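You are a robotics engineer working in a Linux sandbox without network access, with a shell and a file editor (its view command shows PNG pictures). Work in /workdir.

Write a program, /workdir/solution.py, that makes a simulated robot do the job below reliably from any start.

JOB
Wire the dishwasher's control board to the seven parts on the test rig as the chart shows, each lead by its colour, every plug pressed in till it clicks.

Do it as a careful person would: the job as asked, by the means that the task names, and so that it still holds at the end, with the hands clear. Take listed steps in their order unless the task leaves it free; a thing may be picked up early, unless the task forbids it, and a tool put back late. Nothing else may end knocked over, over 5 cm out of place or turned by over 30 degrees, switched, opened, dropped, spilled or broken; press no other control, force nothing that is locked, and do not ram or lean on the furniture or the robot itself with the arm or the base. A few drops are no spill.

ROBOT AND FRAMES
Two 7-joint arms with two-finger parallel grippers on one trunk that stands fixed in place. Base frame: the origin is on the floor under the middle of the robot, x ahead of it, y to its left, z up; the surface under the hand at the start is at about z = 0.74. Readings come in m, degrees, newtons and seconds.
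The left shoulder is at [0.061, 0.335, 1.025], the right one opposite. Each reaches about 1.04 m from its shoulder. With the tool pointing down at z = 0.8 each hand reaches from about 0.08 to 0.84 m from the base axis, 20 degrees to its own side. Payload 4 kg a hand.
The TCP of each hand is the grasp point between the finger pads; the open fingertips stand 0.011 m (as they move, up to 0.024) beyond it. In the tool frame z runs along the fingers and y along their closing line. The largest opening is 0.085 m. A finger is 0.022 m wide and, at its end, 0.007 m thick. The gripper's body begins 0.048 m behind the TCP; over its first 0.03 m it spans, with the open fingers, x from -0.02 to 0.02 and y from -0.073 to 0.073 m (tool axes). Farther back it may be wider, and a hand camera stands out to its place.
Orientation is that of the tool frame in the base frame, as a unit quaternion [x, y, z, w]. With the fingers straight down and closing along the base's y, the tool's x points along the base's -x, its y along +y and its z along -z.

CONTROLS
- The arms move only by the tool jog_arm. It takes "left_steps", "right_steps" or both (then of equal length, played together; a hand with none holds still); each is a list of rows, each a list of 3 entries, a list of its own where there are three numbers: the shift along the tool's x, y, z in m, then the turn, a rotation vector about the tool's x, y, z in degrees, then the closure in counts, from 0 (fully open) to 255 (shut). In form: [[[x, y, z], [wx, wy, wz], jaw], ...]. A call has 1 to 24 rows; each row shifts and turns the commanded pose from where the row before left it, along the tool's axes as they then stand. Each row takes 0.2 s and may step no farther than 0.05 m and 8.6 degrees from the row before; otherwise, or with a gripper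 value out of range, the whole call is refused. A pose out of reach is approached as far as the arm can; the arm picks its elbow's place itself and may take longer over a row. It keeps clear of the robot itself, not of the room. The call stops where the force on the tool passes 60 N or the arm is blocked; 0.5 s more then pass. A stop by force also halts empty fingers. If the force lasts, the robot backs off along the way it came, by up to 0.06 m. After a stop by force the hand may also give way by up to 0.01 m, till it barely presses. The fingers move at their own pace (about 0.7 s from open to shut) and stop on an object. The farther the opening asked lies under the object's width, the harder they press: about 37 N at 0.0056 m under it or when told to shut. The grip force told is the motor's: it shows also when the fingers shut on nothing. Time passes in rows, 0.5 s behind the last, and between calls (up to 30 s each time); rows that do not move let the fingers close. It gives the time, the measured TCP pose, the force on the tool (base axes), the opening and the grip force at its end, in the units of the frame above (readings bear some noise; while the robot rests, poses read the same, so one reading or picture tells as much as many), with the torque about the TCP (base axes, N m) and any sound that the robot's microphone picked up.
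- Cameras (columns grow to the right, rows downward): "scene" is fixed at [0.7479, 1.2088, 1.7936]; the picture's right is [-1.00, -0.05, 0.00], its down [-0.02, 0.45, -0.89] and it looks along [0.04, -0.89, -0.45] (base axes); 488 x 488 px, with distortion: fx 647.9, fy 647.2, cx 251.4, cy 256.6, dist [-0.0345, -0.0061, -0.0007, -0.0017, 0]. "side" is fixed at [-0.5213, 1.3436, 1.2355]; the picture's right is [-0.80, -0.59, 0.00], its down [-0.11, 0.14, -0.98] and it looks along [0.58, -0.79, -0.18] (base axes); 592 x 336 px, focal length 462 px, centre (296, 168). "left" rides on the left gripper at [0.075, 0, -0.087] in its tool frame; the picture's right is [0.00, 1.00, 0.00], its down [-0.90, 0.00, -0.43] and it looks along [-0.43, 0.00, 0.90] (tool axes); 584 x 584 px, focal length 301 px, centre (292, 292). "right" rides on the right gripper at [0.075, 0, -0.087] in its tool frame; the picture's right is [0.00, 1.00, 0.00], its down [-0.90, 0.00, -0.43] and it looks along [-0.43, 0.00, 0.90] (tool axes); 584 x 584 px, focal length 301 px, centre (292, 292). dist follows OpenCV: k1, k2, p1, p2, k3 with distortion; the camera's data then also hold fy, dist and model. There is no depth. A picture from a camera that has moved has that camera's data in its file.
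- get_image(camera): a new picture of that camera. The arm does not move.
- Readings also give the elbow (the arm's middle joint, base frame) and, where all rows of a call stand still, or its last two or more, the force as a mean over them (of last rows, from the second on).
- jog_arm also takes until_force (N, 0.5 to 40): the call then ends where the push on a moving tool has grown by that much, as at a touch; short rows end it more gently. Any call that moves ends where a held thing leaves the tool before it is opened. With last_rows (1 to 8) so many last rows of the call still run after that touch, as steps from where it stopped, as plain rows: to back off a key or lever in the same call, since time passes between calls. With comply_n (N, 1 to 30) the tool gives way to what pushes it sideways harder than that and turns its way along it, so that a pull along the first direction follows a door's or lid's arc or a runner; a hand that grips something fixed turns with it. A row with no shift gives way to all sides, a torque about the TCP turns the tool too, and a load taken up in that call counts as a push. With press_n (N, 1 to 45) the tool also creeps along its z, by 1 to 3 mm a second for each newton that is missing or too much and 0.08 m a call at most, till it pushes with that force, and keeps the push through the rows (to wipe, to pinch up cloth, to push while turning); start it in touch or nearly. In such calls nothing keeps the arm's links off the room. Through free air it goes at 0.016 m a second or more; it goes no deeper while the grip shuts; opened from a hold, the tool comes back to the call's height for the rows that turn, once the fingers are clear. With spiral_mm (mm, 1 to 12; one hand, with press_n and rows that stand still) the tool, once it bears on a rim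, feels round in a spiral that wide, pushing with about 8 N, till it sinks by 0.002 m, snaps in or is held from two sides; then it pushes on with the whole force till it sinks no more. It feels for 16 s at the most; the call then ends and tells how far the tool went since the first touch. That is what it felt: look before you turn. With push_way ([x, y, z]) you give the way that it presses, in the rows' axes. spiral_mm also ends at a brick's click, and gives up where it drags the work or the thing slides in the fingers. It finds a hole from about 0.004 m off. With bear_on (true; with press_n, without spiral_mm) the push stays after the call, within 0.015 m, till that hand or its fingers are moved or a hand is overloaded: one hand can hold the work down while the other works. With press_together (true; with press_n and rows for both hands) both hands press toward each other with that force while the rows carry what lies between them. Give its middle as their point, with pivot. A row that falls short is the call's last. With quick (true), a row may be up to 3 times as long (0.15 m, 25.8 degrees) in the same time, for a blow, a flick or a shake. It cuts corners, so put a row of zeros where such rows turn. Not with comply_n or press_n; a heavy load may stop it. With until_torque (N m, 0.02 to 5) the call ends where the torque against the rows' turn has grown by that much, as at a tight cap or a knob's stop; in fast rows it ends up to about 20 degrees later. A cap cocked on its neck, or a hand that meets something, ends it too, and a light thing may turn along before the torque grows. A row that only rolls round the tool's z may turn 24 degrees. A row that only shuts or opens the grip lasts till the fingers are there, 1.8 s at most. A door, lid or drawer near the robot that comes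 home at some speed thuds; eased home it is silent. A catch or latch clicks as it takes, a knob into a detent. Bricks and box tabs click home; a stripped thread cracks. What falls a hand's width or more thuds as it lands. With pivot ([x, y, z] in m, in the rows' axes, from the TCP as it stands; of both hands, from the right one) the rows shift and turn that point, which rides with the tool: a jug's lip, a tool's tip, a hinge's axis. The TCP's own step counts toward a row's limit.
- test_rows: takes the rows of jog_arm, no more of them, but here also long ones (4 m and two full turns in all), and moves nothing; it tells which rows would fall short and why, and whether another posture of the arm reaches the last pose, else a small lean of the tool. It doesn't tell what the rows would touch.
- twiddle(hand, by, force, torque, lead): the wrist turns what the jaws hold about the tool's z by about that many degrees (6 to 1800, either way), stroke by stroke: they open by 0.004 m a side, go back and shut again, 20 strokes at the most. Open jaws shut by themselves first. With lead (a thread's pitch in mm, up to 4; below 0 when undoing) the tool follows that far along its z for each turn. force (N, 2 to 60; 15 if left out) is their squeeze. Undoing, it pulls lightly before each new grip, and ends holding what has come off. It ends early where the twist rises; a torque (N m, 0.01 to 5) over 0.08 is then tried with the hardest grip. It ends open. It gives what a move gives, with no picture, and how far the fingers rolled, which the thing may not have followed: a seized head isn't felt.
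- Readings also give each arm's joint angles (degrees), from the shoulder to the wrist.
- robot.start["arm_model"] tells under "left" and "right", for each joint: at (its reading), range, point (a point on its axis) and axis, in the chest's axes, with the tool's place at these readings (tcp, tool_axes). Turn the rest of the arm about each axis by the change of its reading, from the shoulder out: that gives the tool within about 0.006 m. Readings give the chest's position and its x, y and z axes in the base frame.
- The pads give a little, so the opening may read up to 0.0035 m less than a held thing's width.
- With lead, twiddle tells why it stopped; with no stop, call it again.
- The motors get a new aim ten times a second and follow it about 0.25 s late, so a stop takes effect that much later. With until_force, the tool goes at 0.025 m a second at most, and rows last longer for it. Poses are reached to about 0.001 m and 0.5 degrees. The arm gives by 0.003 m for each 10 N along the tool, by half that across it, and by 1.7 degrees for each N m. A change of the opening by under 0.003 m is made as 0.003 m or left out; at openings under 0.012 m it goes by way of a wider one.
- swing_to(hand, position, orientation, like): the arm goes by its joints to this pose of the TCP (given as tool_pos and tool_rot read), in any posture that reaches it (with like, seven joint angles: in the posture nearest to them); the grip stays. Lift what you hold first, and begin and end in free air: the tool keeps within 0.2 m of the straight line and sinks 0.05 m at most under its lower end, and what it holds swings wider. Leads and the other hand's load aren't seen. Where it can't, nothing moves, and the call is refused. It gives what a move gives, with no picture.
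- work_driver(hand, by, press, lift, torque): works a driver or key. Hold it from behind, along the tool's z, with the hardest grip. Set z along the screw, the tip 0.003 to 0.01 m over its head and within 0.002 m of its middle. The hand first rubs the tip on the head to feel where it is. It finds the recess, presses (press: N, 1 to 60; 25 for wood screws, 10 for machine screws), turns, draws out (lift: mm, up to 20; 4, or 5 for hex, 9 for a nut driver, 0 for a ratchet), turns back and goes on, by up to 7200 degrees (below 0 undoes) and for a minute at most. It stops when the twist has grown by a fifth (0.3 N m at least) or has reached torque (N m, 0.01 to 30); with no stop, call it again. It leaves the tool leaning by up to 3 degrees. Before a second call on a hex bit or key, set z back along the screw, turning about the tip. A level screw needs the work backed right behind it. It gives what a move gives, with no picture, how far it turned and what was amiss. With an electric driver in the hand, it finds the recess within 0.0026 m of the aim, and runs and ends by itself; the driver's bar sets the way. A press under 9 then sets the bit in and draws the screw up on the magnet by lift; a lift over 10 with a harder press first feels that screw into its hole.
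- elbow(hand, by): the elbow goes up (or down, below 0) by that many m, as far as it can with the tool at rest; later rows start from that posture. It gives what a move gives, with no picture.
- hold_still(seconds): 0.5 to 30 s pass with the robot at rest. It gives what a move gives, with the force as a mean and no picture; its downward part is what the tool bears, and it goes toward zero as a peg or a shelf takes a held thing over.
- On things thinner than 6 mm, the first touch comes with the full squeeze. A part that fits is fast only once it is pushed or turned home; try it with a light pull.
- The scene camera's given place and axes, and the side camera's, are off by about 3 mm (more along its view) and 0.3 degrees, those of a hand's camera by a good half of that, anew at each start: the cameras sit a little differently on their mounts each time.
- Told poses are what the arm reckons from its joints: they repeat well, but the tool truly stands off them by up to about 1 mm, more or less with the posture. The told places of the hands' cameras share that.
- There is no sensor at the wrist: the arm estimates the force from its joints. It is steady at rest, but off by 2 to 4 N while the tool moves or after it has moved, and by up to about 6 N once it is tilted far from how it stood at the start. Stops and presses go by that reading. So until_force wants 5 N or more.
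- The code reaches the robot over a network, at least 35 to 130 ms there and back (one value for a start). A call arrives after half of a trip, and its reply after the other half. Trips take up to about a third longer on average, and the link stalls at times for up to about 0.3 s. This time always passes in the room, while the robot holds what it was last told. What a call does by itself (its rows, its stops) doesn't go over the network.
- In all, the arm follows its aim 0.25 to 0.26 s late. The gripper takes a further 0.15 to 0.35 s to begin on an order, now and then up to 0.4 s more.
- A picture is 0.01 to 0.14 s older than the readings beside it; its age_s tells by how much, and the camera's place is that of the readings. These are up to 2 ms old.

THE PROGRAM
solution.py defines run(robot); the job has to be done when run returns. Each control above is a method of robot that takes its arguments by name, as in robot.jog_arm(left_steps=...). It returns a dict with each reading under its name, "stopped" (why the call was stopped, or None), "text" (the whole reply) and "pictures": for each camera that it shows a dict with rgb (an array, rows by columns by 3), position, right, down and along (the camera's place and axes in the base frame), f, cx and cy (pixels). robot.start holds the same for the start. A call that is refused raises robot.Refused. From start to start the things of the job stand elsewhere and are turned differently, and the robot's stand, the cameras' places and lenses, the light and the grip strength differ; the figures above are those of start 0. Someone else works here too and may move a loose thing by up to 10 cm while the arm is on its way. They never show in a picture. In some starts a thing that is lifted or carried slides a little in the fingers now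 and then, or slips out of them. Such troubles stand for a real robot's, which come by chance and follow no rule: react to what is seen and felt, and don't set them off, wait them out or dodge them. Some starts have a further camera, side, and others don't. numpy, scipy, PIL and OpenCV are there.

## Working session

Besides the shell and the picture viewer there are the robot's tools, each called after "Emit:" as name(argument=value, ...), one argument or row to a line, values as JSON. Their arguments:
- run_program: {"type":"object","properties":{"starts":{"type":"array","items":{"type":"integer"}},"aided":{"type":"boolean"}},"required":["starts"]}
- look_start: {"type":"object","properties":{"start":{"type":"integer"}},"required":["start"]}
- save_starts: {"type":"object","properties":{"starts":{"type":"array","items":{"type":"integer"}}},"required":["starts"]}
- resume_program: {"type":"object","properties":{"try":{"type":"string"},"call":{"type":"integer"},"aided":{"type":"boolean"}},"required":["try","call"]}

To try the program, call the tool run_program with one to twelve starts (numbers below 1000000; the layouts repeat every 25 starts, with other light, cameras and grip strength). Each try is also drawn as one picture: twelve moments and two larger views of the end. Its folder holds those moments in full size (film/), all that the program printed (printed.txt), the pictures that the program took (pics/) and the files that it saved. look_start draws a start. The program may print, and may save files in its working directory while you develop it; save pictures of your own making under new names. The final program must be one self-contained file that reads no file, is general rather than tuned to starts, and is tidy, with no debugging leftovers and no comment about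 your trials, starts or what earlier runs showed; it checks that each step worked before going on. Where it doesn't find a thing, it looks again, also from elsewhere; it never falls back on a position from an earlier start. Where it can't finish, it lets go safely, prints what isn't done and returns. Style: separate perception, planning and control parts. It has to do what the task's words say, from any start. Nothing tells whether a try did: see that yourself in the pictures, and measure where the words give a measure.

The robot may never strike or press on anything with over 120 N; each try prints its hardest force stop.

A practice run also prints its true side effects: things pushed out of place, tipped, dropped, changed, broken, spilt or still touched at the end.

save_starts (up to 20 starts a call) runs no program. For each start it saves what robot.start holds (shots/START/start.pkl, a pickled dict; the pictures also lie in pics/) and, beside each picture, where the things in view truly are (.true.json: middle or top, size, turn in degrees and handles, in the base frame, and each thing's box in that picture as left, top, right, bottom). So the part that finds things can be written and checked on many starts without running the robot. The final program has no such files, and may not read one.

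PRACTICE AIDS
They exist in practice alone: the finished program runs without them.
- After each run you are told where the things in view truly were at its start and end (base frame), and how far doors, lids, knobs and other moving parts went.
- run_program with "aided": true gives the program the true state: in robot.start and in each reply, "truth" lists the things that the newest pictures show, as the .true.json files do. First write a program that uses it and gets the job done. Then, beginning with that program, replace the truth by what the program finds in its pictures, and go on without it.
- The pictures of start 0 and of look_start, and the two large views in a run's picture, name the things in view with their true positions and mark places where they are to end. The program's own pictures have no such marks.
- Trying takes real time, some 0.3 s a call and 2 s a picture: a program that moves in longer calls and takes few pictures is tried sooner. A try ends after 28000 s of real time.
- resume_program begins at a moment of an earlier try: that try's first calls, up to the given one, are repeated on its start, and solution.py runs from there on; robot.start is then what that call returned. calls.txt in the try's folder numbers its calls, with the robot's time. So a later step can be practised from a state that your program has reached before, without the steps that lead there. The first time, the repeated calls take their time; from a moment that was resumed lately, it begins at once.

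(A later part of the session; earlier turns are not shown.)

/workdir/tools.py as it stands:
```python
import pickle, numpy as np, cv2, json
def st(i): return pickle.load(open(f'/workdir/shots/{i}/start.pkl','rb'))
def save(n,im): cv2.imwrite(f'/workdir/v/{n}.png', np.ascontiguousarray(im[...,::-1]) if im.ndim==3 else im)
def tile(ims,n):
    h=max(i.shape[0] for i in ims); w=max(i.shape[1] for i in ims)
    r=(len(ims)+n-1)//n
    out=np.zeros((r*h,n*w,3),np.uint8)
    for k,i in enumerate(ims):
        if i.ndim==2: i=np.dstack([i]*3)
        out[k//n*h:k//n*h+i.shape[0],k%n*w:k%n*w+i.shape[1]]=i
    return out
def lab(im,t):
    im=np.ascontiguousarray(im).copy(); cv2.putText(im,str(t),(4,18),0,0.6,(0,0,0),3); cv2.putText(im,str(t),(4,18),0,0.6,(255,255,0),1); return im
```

View /workdir/v/r_a.png

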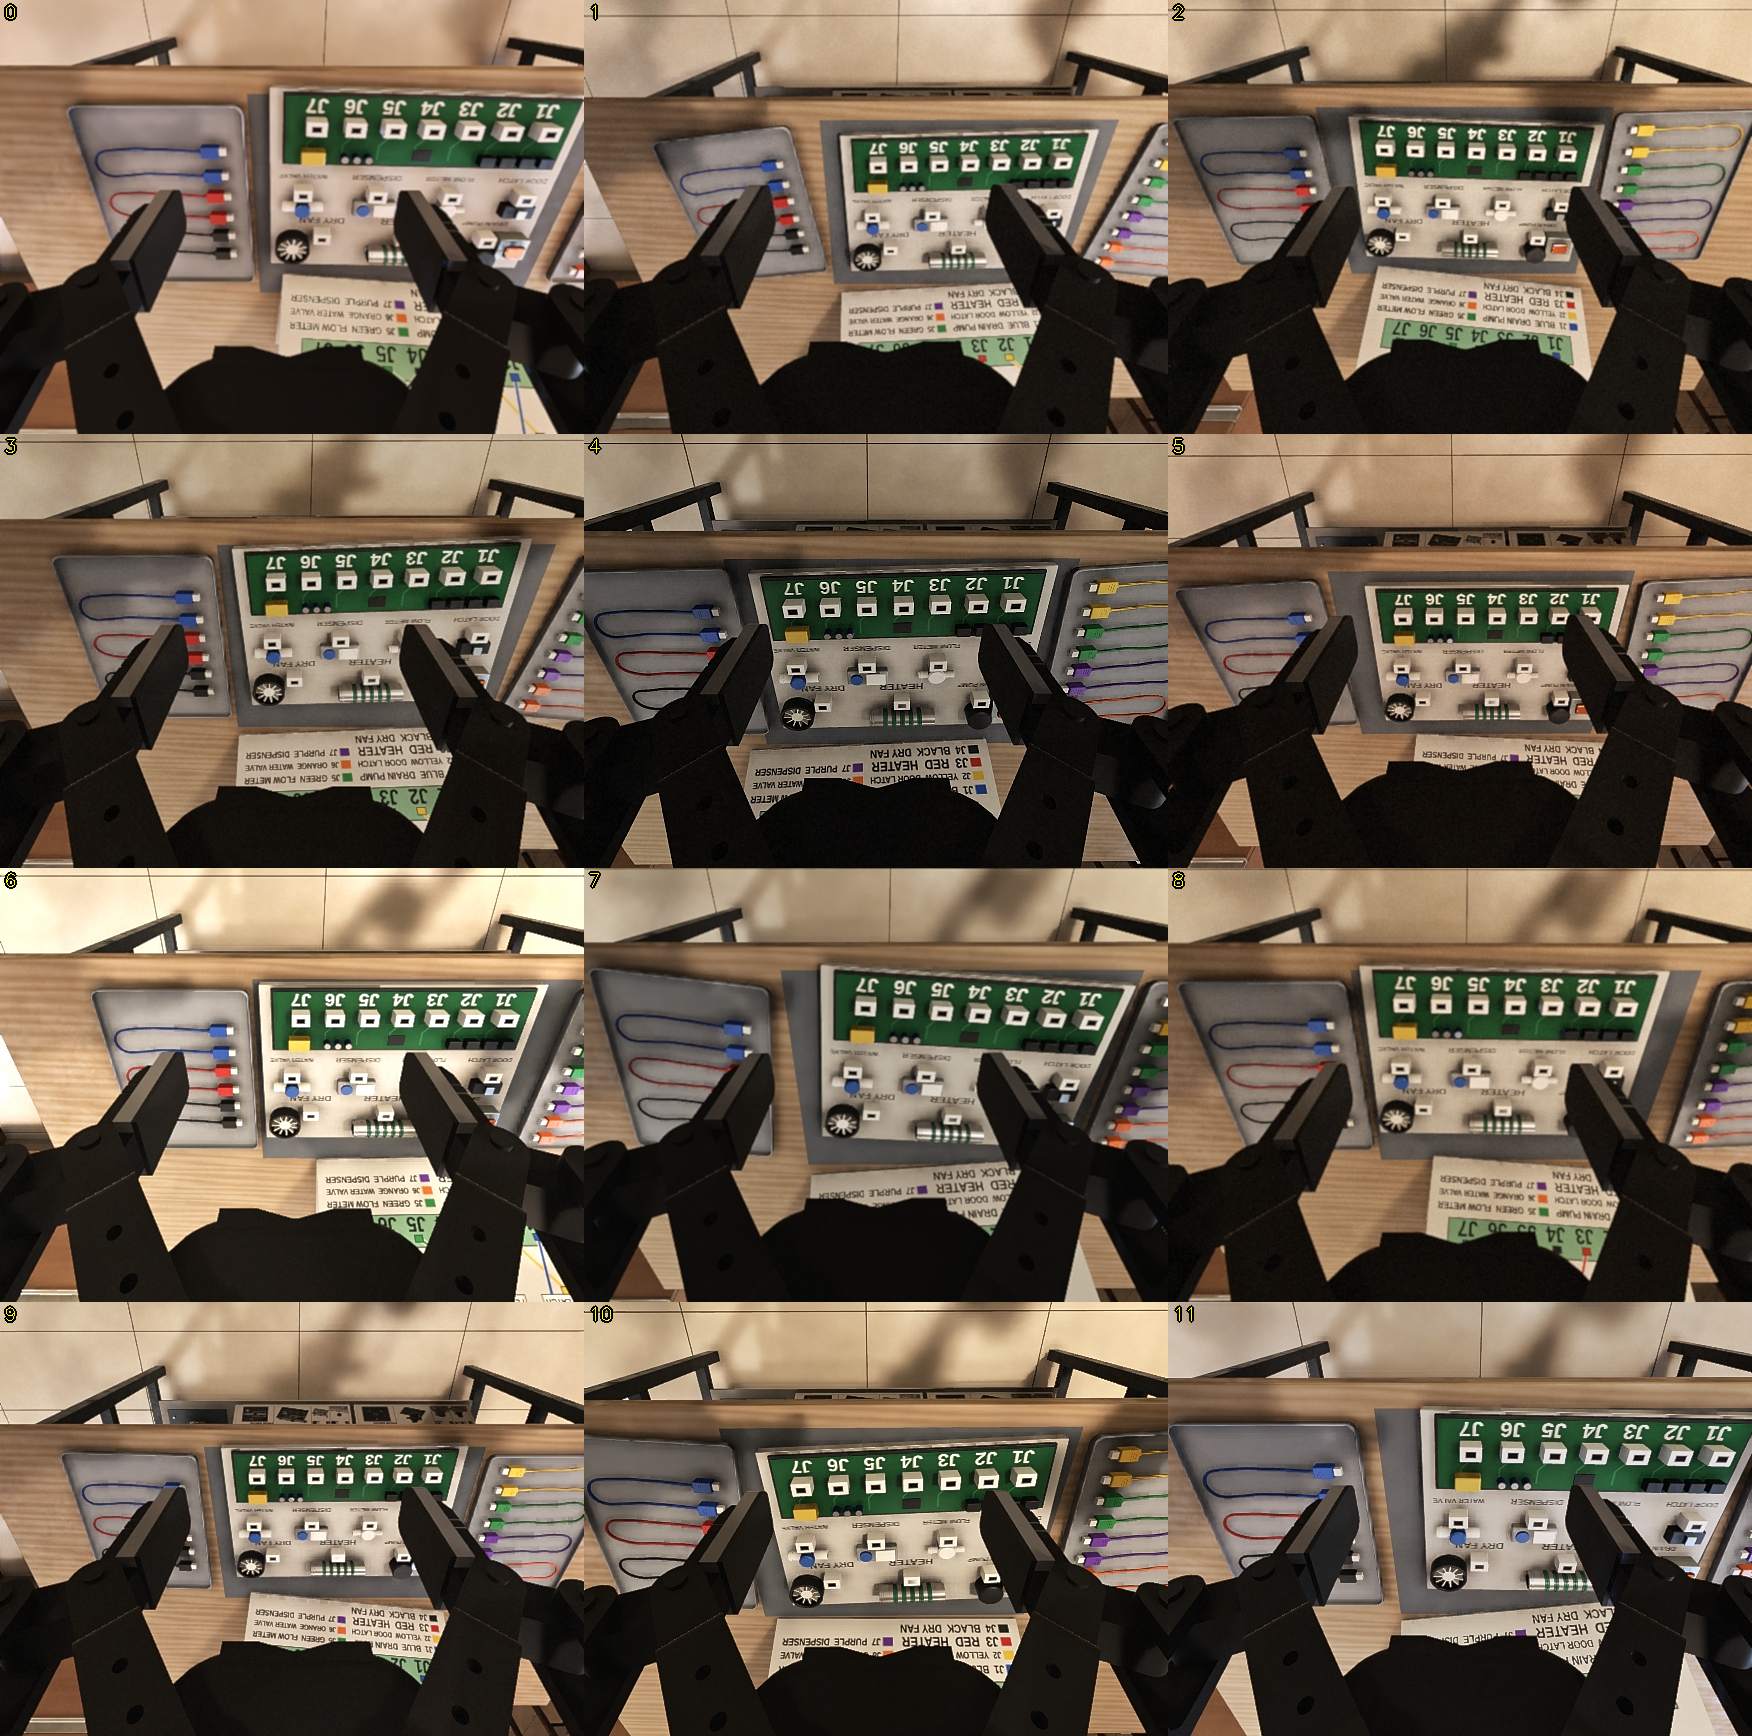

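View /workdir/v/sc_b.png

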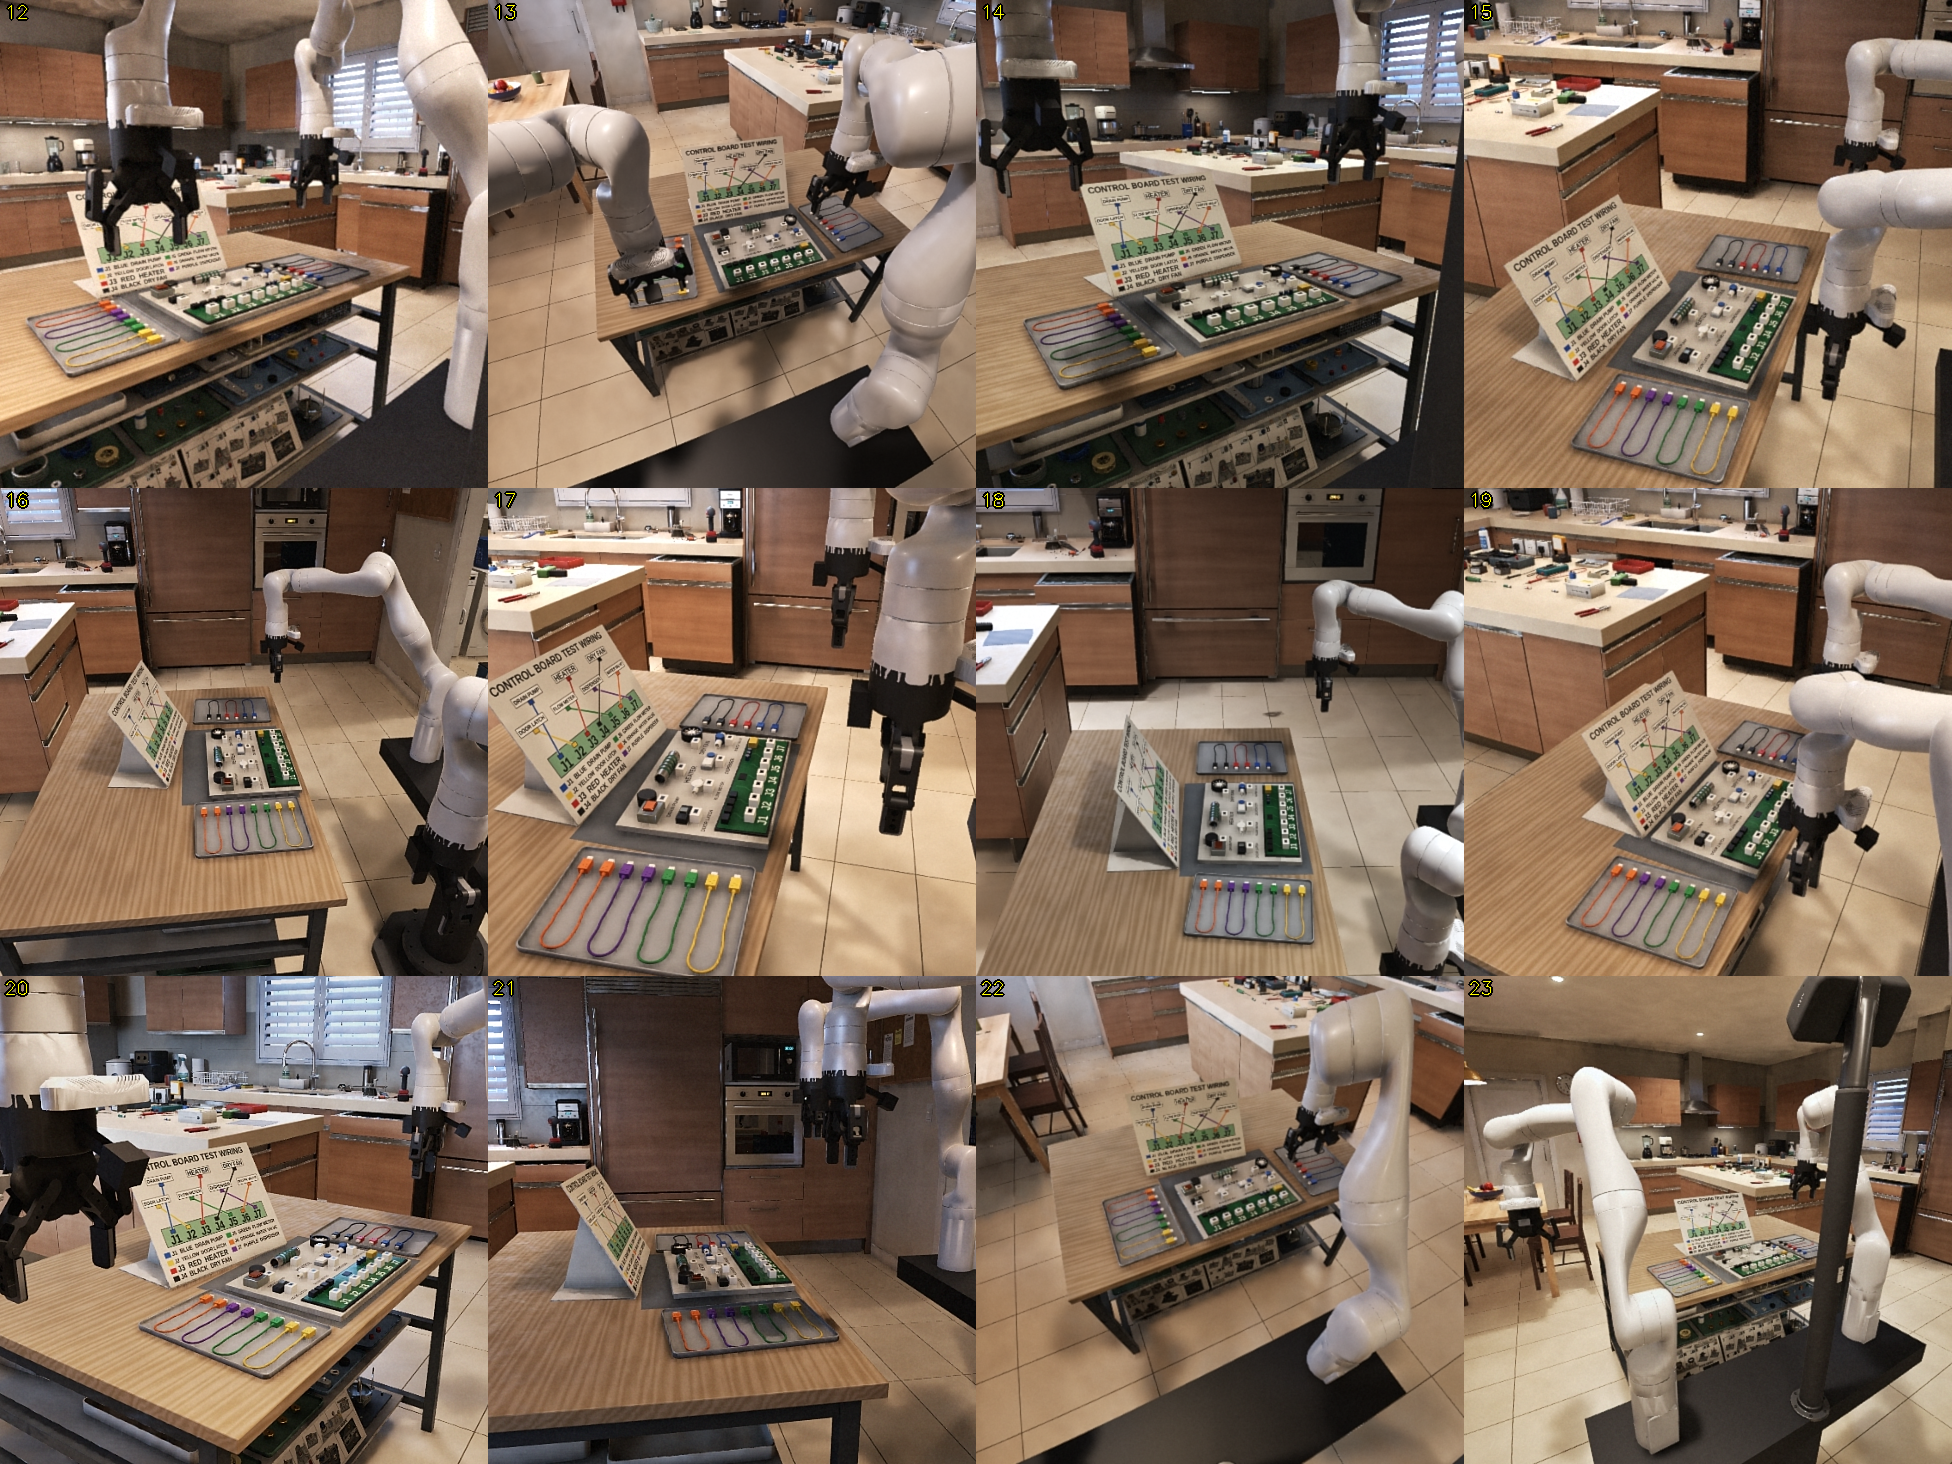

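```bash
cd /workdir; cat > lib0.py <<'E'
import numpy as np, cv2, pickle, time
from scipy.spatial.transform import Rotation as Rot
np.set_printoptions(precision=4, suppress=True, linewidth=160)
def rv(v): return Rot.from_rotvec(np.radians(v)).as_matrix()
def rz(a): return rv([0,0,a])
def ry(a): return rv([0,a,0])
def rx(a): return rv([a,0,0])
DOWN=np.diag([-1.,1,-1])
CAMP=np.array([0.075,0,-0.087])
LOG=[]
class Arm:
    def __init__(s,robot,side):
        s.r=robot; s.side=side; s.take(robot.start); s.jaw=0 if s.gap>0.08 else 255
    def take(s,rep):
        s.rep=rep; s.p=np.array(rep[s.side+'_tool_pos']); s.R=Rot.from_quat(rep[s.side+'_tool_rot']).as_matrix()
        s.gap=rep[s.side+'_finger_gap']; s.f=np.array(rep[s.side+'_wrist_force']); s.q=np.array(rep[s.side+'_joint angles'])
        return rep
    def rows(s,way,step=0.04,turn=7.5,jaw=None):
        jaw=s.jaw if jaw is None else jaw
        p,R=s.p,s.R; out=[]
        for P,Q in way:
            P=np.array(P,float); Q=R if Q is None else Q
            w=Rot.from_matrix(R.T@Q).as_rotvec(degrees=True)
            n=max(1,int(np.ceil(max(np.linalg.norm(P-p)/step,np.linalg.norm(w)/turn))))
            d=(P-p)/n
            for i in range(n):
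                out.append([(R.T@d).tolist(),(w/n).tolist(),int(jaw)]); R=R@rv(w/n)
            p,R=P,Q
        return out
    def jog(s,rows,**kw):
        for i in range(0,len(rows),24):
            rep=s.take(s.r.jog_arm(**{s.side+'_steps':rows[i:i+24]},**kw))
            s.jaw=rows[i][2]
            if rep['stopped']: print('STOPPED',rep['stopped']); break
        return rep
    def go(s,p,R=None,step=0.04,turn=7.5,jaw=None,**kw):
        R=s.R if R is None else R
        rep=s.jog(s.rows([(p,R)],step,turn,jaw),**kw)
        print('go',np.array(p),'err',(s.p-p)*1e3,Rot.from_matrix(s.R.T@R).as_rotvec(degrees=True).round(2),'q',s.q,'f',s.f,'gap',s.gap,'t',rep['time_s'])
        return rep
    def grip(s,j):
        s.jaw=j; return s.jog([[[0,0,0],[0,0,0],int(j)]])
    def look(s,name,cam=None):
        cam=cam or s.side
        rep=s.r.get_image(camera=cam)
        pickle.dump(rep,open(name+'.pkl','wb'))
        return rep
def cam_pose(target,dist,yaw=0,pitch=0):
    "tool pose whose camera looks at target from dist; pitch 0 = camera axis straight down, >0 looks forward"
    R=rz(yaw)@ry(25.6-pitch)@DOWN
    al=R@np.array([-0.432,0,0.902])
    c=np.array(target)-al*dist
    return c-R@CAMP,R
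E
cat > e1.py <<'E'
def run(robot):
    a=Arm(robot,'right')
    t=time.time()
    a.go(*cam_pose([0.66,-0.37,0.76],0.36)); r=a.look('top'); print(r['text']); print(r.keys()); print(a.rep['text'],a.rep.keys())
    a.go([0.6,-0.37,1.0],ry(-25)@DOWN); a.look('chart')
    a.go(*cam_pose([0.60,-0.37,0.77],0.18,0,20)); a.look('sock')
    a.go(*cam_pose([0.74,-0.29,0.77],0.2,0,15)); a.look('parts1')
    a.go(*cam_pose([0.74,-0.45,0.77],0.2,0,15)); a.look('parts2')
    a.go(*cam_pose([0.635,-0.66,0.75],0.2,0,15)); a.look('plug0')
    a.go(*cam_pose([0.635,-0.66,0.75],0.15,-90,15)); a.look('plug1')
    a.go([0.635,-0.55,0.85],rz(-90)@ry(-30)@DOWN);a.look('plug2')
    print(time.time()-t)
E
cat lib0.py e1.py > solution.py
```

```text
(no output)
```

Emit:
run_program(
  starts=[0],
  aided=true,
)

```text
start 0: the program ran to its end; ended at 17 s after 16 calls; force stops 0; side effects: none; picture: runs/003_start0/film.png
truly, at the start (base frame, m): yellow harness lead middle [0.6, 0.013, 0.747]; yellow harness plug middle [0.581, -0.083, 0.75], turned -99.0 degrees; yellow harness plug middle [0.619, -0.083, 0.75], turned -88.0 degrees; blue harness lead middle [0.635, -0.754, 0.747]; blue harness plug middle [0.616, -0.658, 0.75], turned -90.0 degrees; blue harness plug middle [0.654, -0.658, 0.75], turned -92.0 degrees; green harness lead middle [0.672, 0.012, 0.747]; green harness plug middle [0.653, -0.084, 0.75], turned -93.0 degrees; green harness plug middle [0.691, -0.084, 0.75], turned -96.0 degrees; red harness lead middle [0.707, -0.753, 0.747]; red harness plug middle [0.688, -0.658, 0.75], turned -88.0 degrees; red harness plug middle [0.726, -0.658, 0.75], turned -87.0 degrees; purple harness lead middle [0.744, 0.012, 0.747]; purple harness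 plug middle [0.725, -0.084, 0.75], turned -99.0 degrees; purple harness plug middle [0.763, -0.084, 0.75], turned -88.0 degrees; black harness lead middle [0.779, -0.754, 0.747]
truly, at the end (base frame, m): yellow harness lead middle [0.6, 0.013, 0.747]; yellow harness plug middle [0.581, -0.083, 0.75], turned -99.0 degrees; yellow harness plug middle [0.619, -0.083, 0.75], turned -88.0 degrees; blue harness lead middle [0.635, -0.754, 0.747]; blue harness plug middle [0.616, -0.658, 0.75], turned -90.0 degrees; blue harness plug middle [0.654, -0.658, 0.75], turned -92.0 degrees; green harness lead middle [0.672, 0.012, 0.747]; green harness plug middle [0.653, -0.084, 0.75], turned -93.0 degrees; green harness plug middle [0.691, -0.084, 0.75], turned -96.0 degrees; red harness lead middle [0.707, -0.753, 0.747]; red harness plug middle [0.688, -0.658, 0.75], turned -88.0 degrees; red harness plug middle [0.726, -0.658, 0.75], turned -87.0 degrees; purple harness lead middle [0.744, 0.012, 0.747]; purple harness plug middle [0.725, -0.084, 0.75], turned -99.0 degrees; purple harness plug middle [0.763, -0.084, 0.75], turned -88.0 degrees; black harness lead middle [0.779, -0.754, 0.747]
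_torque: [0.05, -0.14, 0.02]
left_finger_gap: 0.0852
left_gripper_force: 0.0
left_joint angles: [9.3, 28.5, 53.1, 77.2, -22.5, 85.1, -137.7]
left_elbow: [0.264, 0.3051, 1.392]
right_tool_pos: [0.6282, -0.4308, 1.0108]
right_tool_rot: [-0.001, 0.989, -0.001, -0.146]
right_wrist_force: [-2.6, 1.2, -0.4]
right_wrist_torque: [-0.15, -0.5, 0.15]
right_finger_gap: 0.0852
right_gripper_force: 0.0
right_joint angles: [-8.1, 57.8, 4.2, 21.4, -0.3, 117.3, -169.2]
right_elbow: [0.412, -0.385, 1.2492]
right hand out of reach, approached as far as the arm can: row 5 (row 5: joint 6 at its end (1 is at the shoulder); short by 0.013 m and 1.0 degrees)
right joints allow a turn about the tool's z of: [10.0, -350.0]
chest position: [-0.0, -0.0, 1.0247]
chest axes: [[1.0, 0.0, 0.0], [0.0, 1.0, 0.0], [0.0, 0.0, 1.0]] dict_keys(['stopped', 'text', 'time_s', 'left_tool_pos', 'left_tool_rot', 'left_wrist_force', 'left_wrist_torque', 'left_finger_gap', 'left_gripper_force', 'left_joint angles', 'left_elbow', 'right_tool_pos', 'right_tool_rot', 'right_wrist_force', 'right_wrist_torque', 'right_finger_gap', 'right_gripper_force', 'right_joint angles', 'right_elbow', 'right hand out of reach, approached as far as the arm can', "right joints allow a turn about the tool's z of", 'chest position', 'chest axes', 'truth', 'pictures'])
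go [ 0.6  -0.37  1.  ] err [ 0.1 -0.3  0.7] [-0.02  0.18 -0.11] q [   9.9   18.4   20.9   99.7  -16.2   39.  -161.1] f [1.9 1.6 1.1] gap 0.0852 t 5.0
go [ 0.6046 -0.37    0.8453] err [ 0.193  -0.4    -0.3697] [ 0.12 -0.24 -0.11] q [   6.9   47.7   21.3   74.3  -16.1   66.8 -164.2] f [-1.2  0.4  1.1] gap 0.0852 t 6.6
go [ 0.746  -0.29    0.8639] err [-23.9756 -12.7     -3.3032] [-0.15  0.96  0.33] q [   7.7   72.7   44.2   17.4  -41.1  104.1 -175.2] f [-2.3  0.5  0.9] gap 0.0852 t 8.9
go [ 0.746  -0.45    0.8639] err [-18.6756 108.6     -3.0032] [-0.12  0.73  0.1 ] q [   2.7   76.8   68.     7.6  -65.6  110.2 -175.2] f [-2.4  2.6  1.3] gap 0.0852 t 10.7
go [ 0.641  -0.66    0.8439] err [0.5244 1.     1.8968] [0.32 0.16 0.26] q [ -20.2   76.2   66.3   16.8  -57.4  105.2 -142.9] f [-2.7  2.8 -0.1] gap 0.0852 t 13.2
go [ 0.635  -0.6789  0.7956] err [ 1.5    12.1108 29.3005] [-9.94  0.32 54.26] q [ -22.9   80.4   88.1   15.9  -84.7  108.8 -175.6] f [-1.6  0.2  0.4] gap 0.0852 t 15.3
go [ 0.635 -0.55   0.85 ] err [ -1.5 -71.2 -15.1] [  6.26 -22.    34.25] q [   2.7   85.5  107.8   61.4  -90.2  101.7 -175.6] f [-1.3  1.1 -0.6] gap 0.0852 t 17.0
14.84826111793518
```

```bash
cd /workdir; ls runs/003_start0 runs/003_start0/*/ | head -60; cat runs/003_start0/calls.txt | cut -c1-200; cat >> tools.py <<'E'
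def ld(run,n): return pickle.load(open(f'/workdir/runs/{run}/{n}.pkl','rb'))
def pic(run,n):
    d=ld(run,n); return list(d['pictures'].values())[0]
def up(im,k): return cv2.resize(np.ascontiguousarray(im),None,fx=k,fy=k,interpolation=cv2.INTER_CUBIC)
E
python3 -c "
from tools import *
r='003_start0'
save('a',tile([lab(pic(r,n)['rgb'][::-1,::-1],n) for n in ['top','chart','sock','parts1','plug0','plug1']],3))
"
```

```text
runs/003_start0:
calls.txt
chart.pkl
film
film.png
parts1.pkl
parts2.pkl
pics
plug0.pkl
plug1.pkl
plug2.pkl
printed.txt
sock.pkl
solution.py
top.pkl

runs/003_start0/film/:
00_0s.png
01_0s.png
02_5s.png
03_5s.png
04_5s.png
05_11s.png
06_11s.png
07_17s.png
08_17s.png
09_17s.png
10_17s.png
11_17s.png

runs/003_start0/pics/:
000_left.json
000_left.png
000_right.json
000_right.png
000_scene.json
000_scene.png
000_side.json
000_side.png
002_right.json
002_right.png
005_right.json
005_right.png
007_right.json
007_right.png
009_right.json
009_right.png
012_right.json
012_right.png
014_right.json
014_right.png
016_right.json
016_right.png
019_right.json
019_right.png
1 2.8 s jog_arm
2 2.9 s get_image
3 5.0 s jog_arm
4 5.1 s get_image
5 6.6 s jog_arm
6 6.7 s get_image
7 8.9 s jog_arm
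8 8.9 s get_image
9 10.7 s jog_arm
10 10.7 s get_image
11 13.2 s jog_arm
12 13.2 s get_image
13 15.3 s jog_arm
14 15.3 s get_image
15 17.0 s jog_arm
16 17.1 s get_image
```

View /workdir/v/a.png

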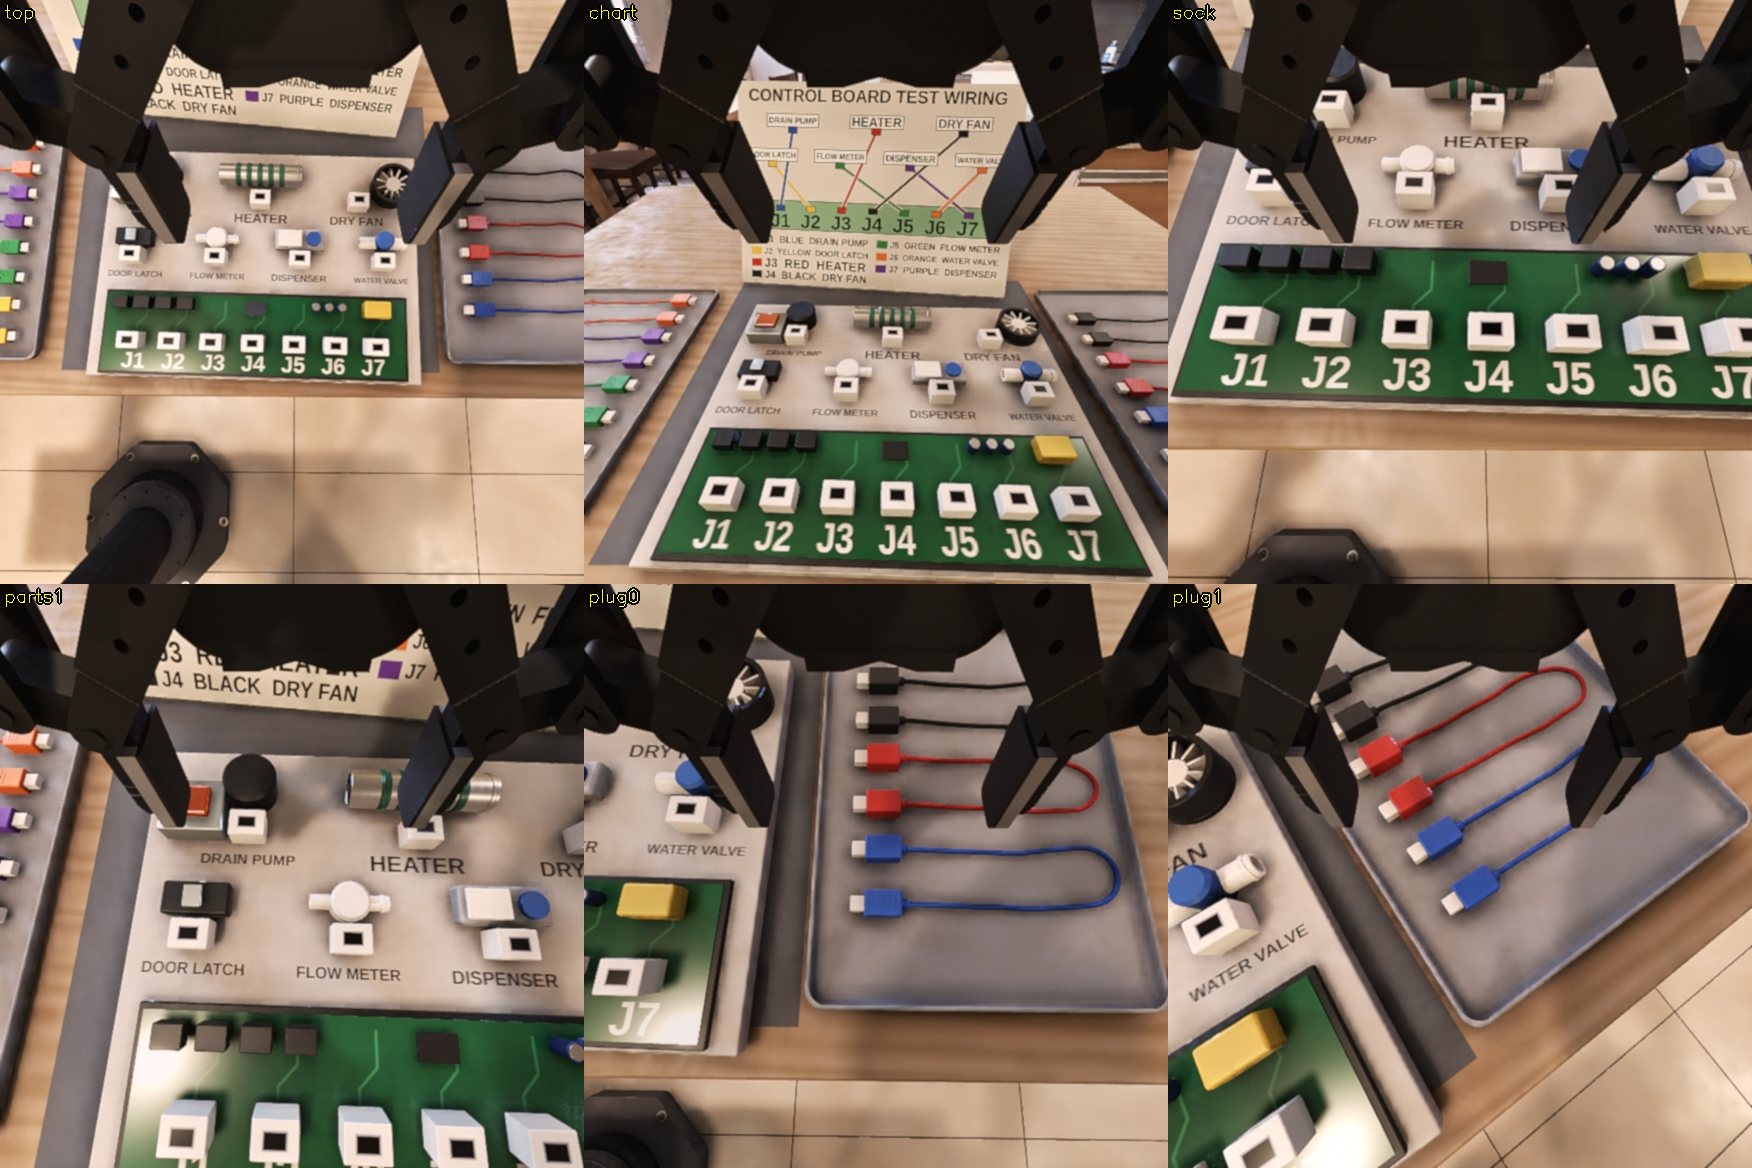

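```bash
cd /workdir; python3 -c "
from tools import *
r='003_start0'
a=pic(r,'plug1')['rgb'][::-1,::-1]; b=pic(r,'sock')['rgb'][::-1,::-1]; c=pic(r,'plug2')['rgb'][::-1,::-1]
save('a',tile([up(a[170:350,170:370],4),up(b[220:400,200:400],4),c,pic(r,'parts2')['rgb'][::-1,::-1]],2))
print(ld(r,'top')['truth'])
" | cut -c1-1500
cat > kin0.py <<'E'
class Kin:
    def __init__(s,start,side):
        m=start['arm_model'][side]
        C=np.array(start['chest axes'],float).T; c=np.array(start['chest position'],float)
        s.at=np.array(m['at']); s.lim=np.array(m['range'])
        s.pt=np.array(m['point'])@C.T+c; s.ax=np.array(m['axis'])@C.T; s.ax/=np.linalg.norm(s.ax,axis=1)[:,None]
        s.tcp=C@np.array(m['tcp'])+c; s.tR=C@np.array(m['tool_axes']).T
        s.K=np.array([[[0,-a[2],a[1]],[a[2],0,-a[0]],[-a[1],a[0],0]] for a in s.ax]); s.K2=s.K@s.K
    def fk(s,q):
        "q: (n,7) -> tcp (n,3), R (n,3,3), joint points (n,7,3), axes (n,7,3)"
        d=np.radians(q-s.at); n=len(q)
        R=np.broadcast_to(np.eye(3),(n,3,3)); t=np.zeros((n,3)); P=np.empty((n,7,3)); A=np.empty((n,7,3))
        for j in range(7):
            P[:,j]=R@s.pt[j]+t; A[:,j]=R@s.ax[j]
            R=R@(np.eye(3)+np.sin(d[:,j])[:,None,None]*s.K[j]+(1-np.cos(d[:,j]))[:,None,None]*s.K2[j])
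            t=P[:,j]-R@s.pt[j]
        return R@s.tcp+t,R@s.tR,P,A
    def ik(s,p,R,q,margin=3,it=60):
        q=np.array(q,float); lo,hi=s.lim[:,0]+margin,s.lim[:,1]-margin
        q=np.clip(q,lo,hi)
        for i in range(it):
            t,Q,P,A=s.fk(q)
            e=np.concatenate([p-t,0.3*Rot.from_matrix(R@Q.transpose(0,2,1)).as_rotvec()],1)
            err=np.linalg.norm(e,axis=1)
            if err.max()<1e-4: break
            J=np.concatenate([np.cross(A,t[:,None]-P),0.3*A],2).transpose(0,2,1)
            for k in range(2):
                dq=(J.transpose(0,2,1)@np.linalg.solve(J@J.transpose(0,2,1)+(1e-5+0.02*err**2)[:,None,None]*np.eye(6),e[...,None]))[...,0]
                stuck=((q<=lo)&(dq<0))|((q>=hi)&(dq>0))
                J=J*~stuck[:,None,:]
            dq=np.degrees(dq); dq/=np.maximum(1,np.abs(dq).max(1)/25)[:,None]
            q=np.clip(q+dq,lo,hi)
        return q,err
E
cat > k1.py <<'E'
exec(open('lib0.py').read()); exec(open('kin0.py').read())
from tools import *
S=st(0); K={s:Kin(S,s) for s in ('left','right')}
if __name__=='__main__':
    for n in ['top','chart','sock','parts1','plug1','plug2']:
        d=ld('003_start0',n); t,R,P,A=K['right'].fk(np.array([d['right_joint angles']]))
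        print(n,(t[0]-d['right_tool_pos'])*1e3,Rot.from_matrix(R[0].T@Rot.from_quat(d['right_tool_rot']).as_matrix()).as_rotvec(degrees=True))
    print(K['right'].fk(np.zeros((1,7))))
E
python3 k1.py
```

```text
[{'name': 'yellow harness lead', 'centre': [0.6, 0.013, 0.747], 'corners': [[0.581, -0.063, 0.75], [0.619, -0.063, 0.75], [0.615, 0.075, 0.746], [0.586, 0.075, 0.746]], 'top_z': 0.75}, {'name': 'yellow harness plug', 'centre': [0.581, -0.083, 0.75], 'size': [0.012, 0.017, 0.033], 'yaw': -99.0, 'tilt': 90, 'foot_top_z': [0.744, 0.756]}, {'name': 'yellow harness plug', 'centre': [0.619, -0.083, 0.75], 'size': [0.012, 0.017, 0.033], 'yaw': -88.0, 'tilt': 90, 'foot_top_z': [0.744, 0.756]}, {'name': 'blue harness lead', 'centre': [0.635, -0.754, 0.747], 'corners': [[0.625, -0.817, 0.746], [0.65, -0.817, 0.746], [0.654, -0.678, 0.75], [0.616, -0.678, 0.75]], 'top_z': 0.75}, {'name': 'blue harness plug', 'centre': [0.616, -0.658, 0.75], 'size': [0.012, 0.017, 0.033], 'yaw': -90.0, 'tilt': 90, 'foot_top_z': [0.744, 0.756]}, {'name': 'blue harness plug', 'centre': [0.654, -0.658, 0.75], 'size': [0.012, 0.017, 0.033], 'yaw': -92.0, 'tilt': 90, 'foot_top_z': [0.744, 0.756]}, {'name': 'green harness lead', 'centre': [0.672, 0.012, 0.747], 'corners': [[0.653, -0.063, 0.75], [0.691, -0.063, 0.75], [0.686, 0.074, 0.746], [0.655, 0.071, 0.746]], 'top_z': 0.75}, {'name': 'green harness plug', 'centre': [0.653, -0.084, 0.75], 'size': [0.012, 0.017, 0.033], 'yaw': -93.0, 'tilt': 90, 'foot_top_z': [0.744, 0.756]}, {'name': 'green harness plug', 'centre': [0.691, -0.084, 0.75], 'size': [0.012, 0.017, 0.033], 'yaw': -96.0, 'tilt': 90, 'foot_top_z': [0.744, 0.756]}, {'name': 'red harness lead', 'ceTraceback (most recent call last):
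  File "/workdir/k1.py", line 6, in <module>
    d=ld('003_start0',n); t,R,P,A=K['right'].fk(np.array([d['right_joint angles']]))
                                                          ~^^^^^^^^^^^^^^^^^^^^^^
KeyError: 'right_joint angles'
```

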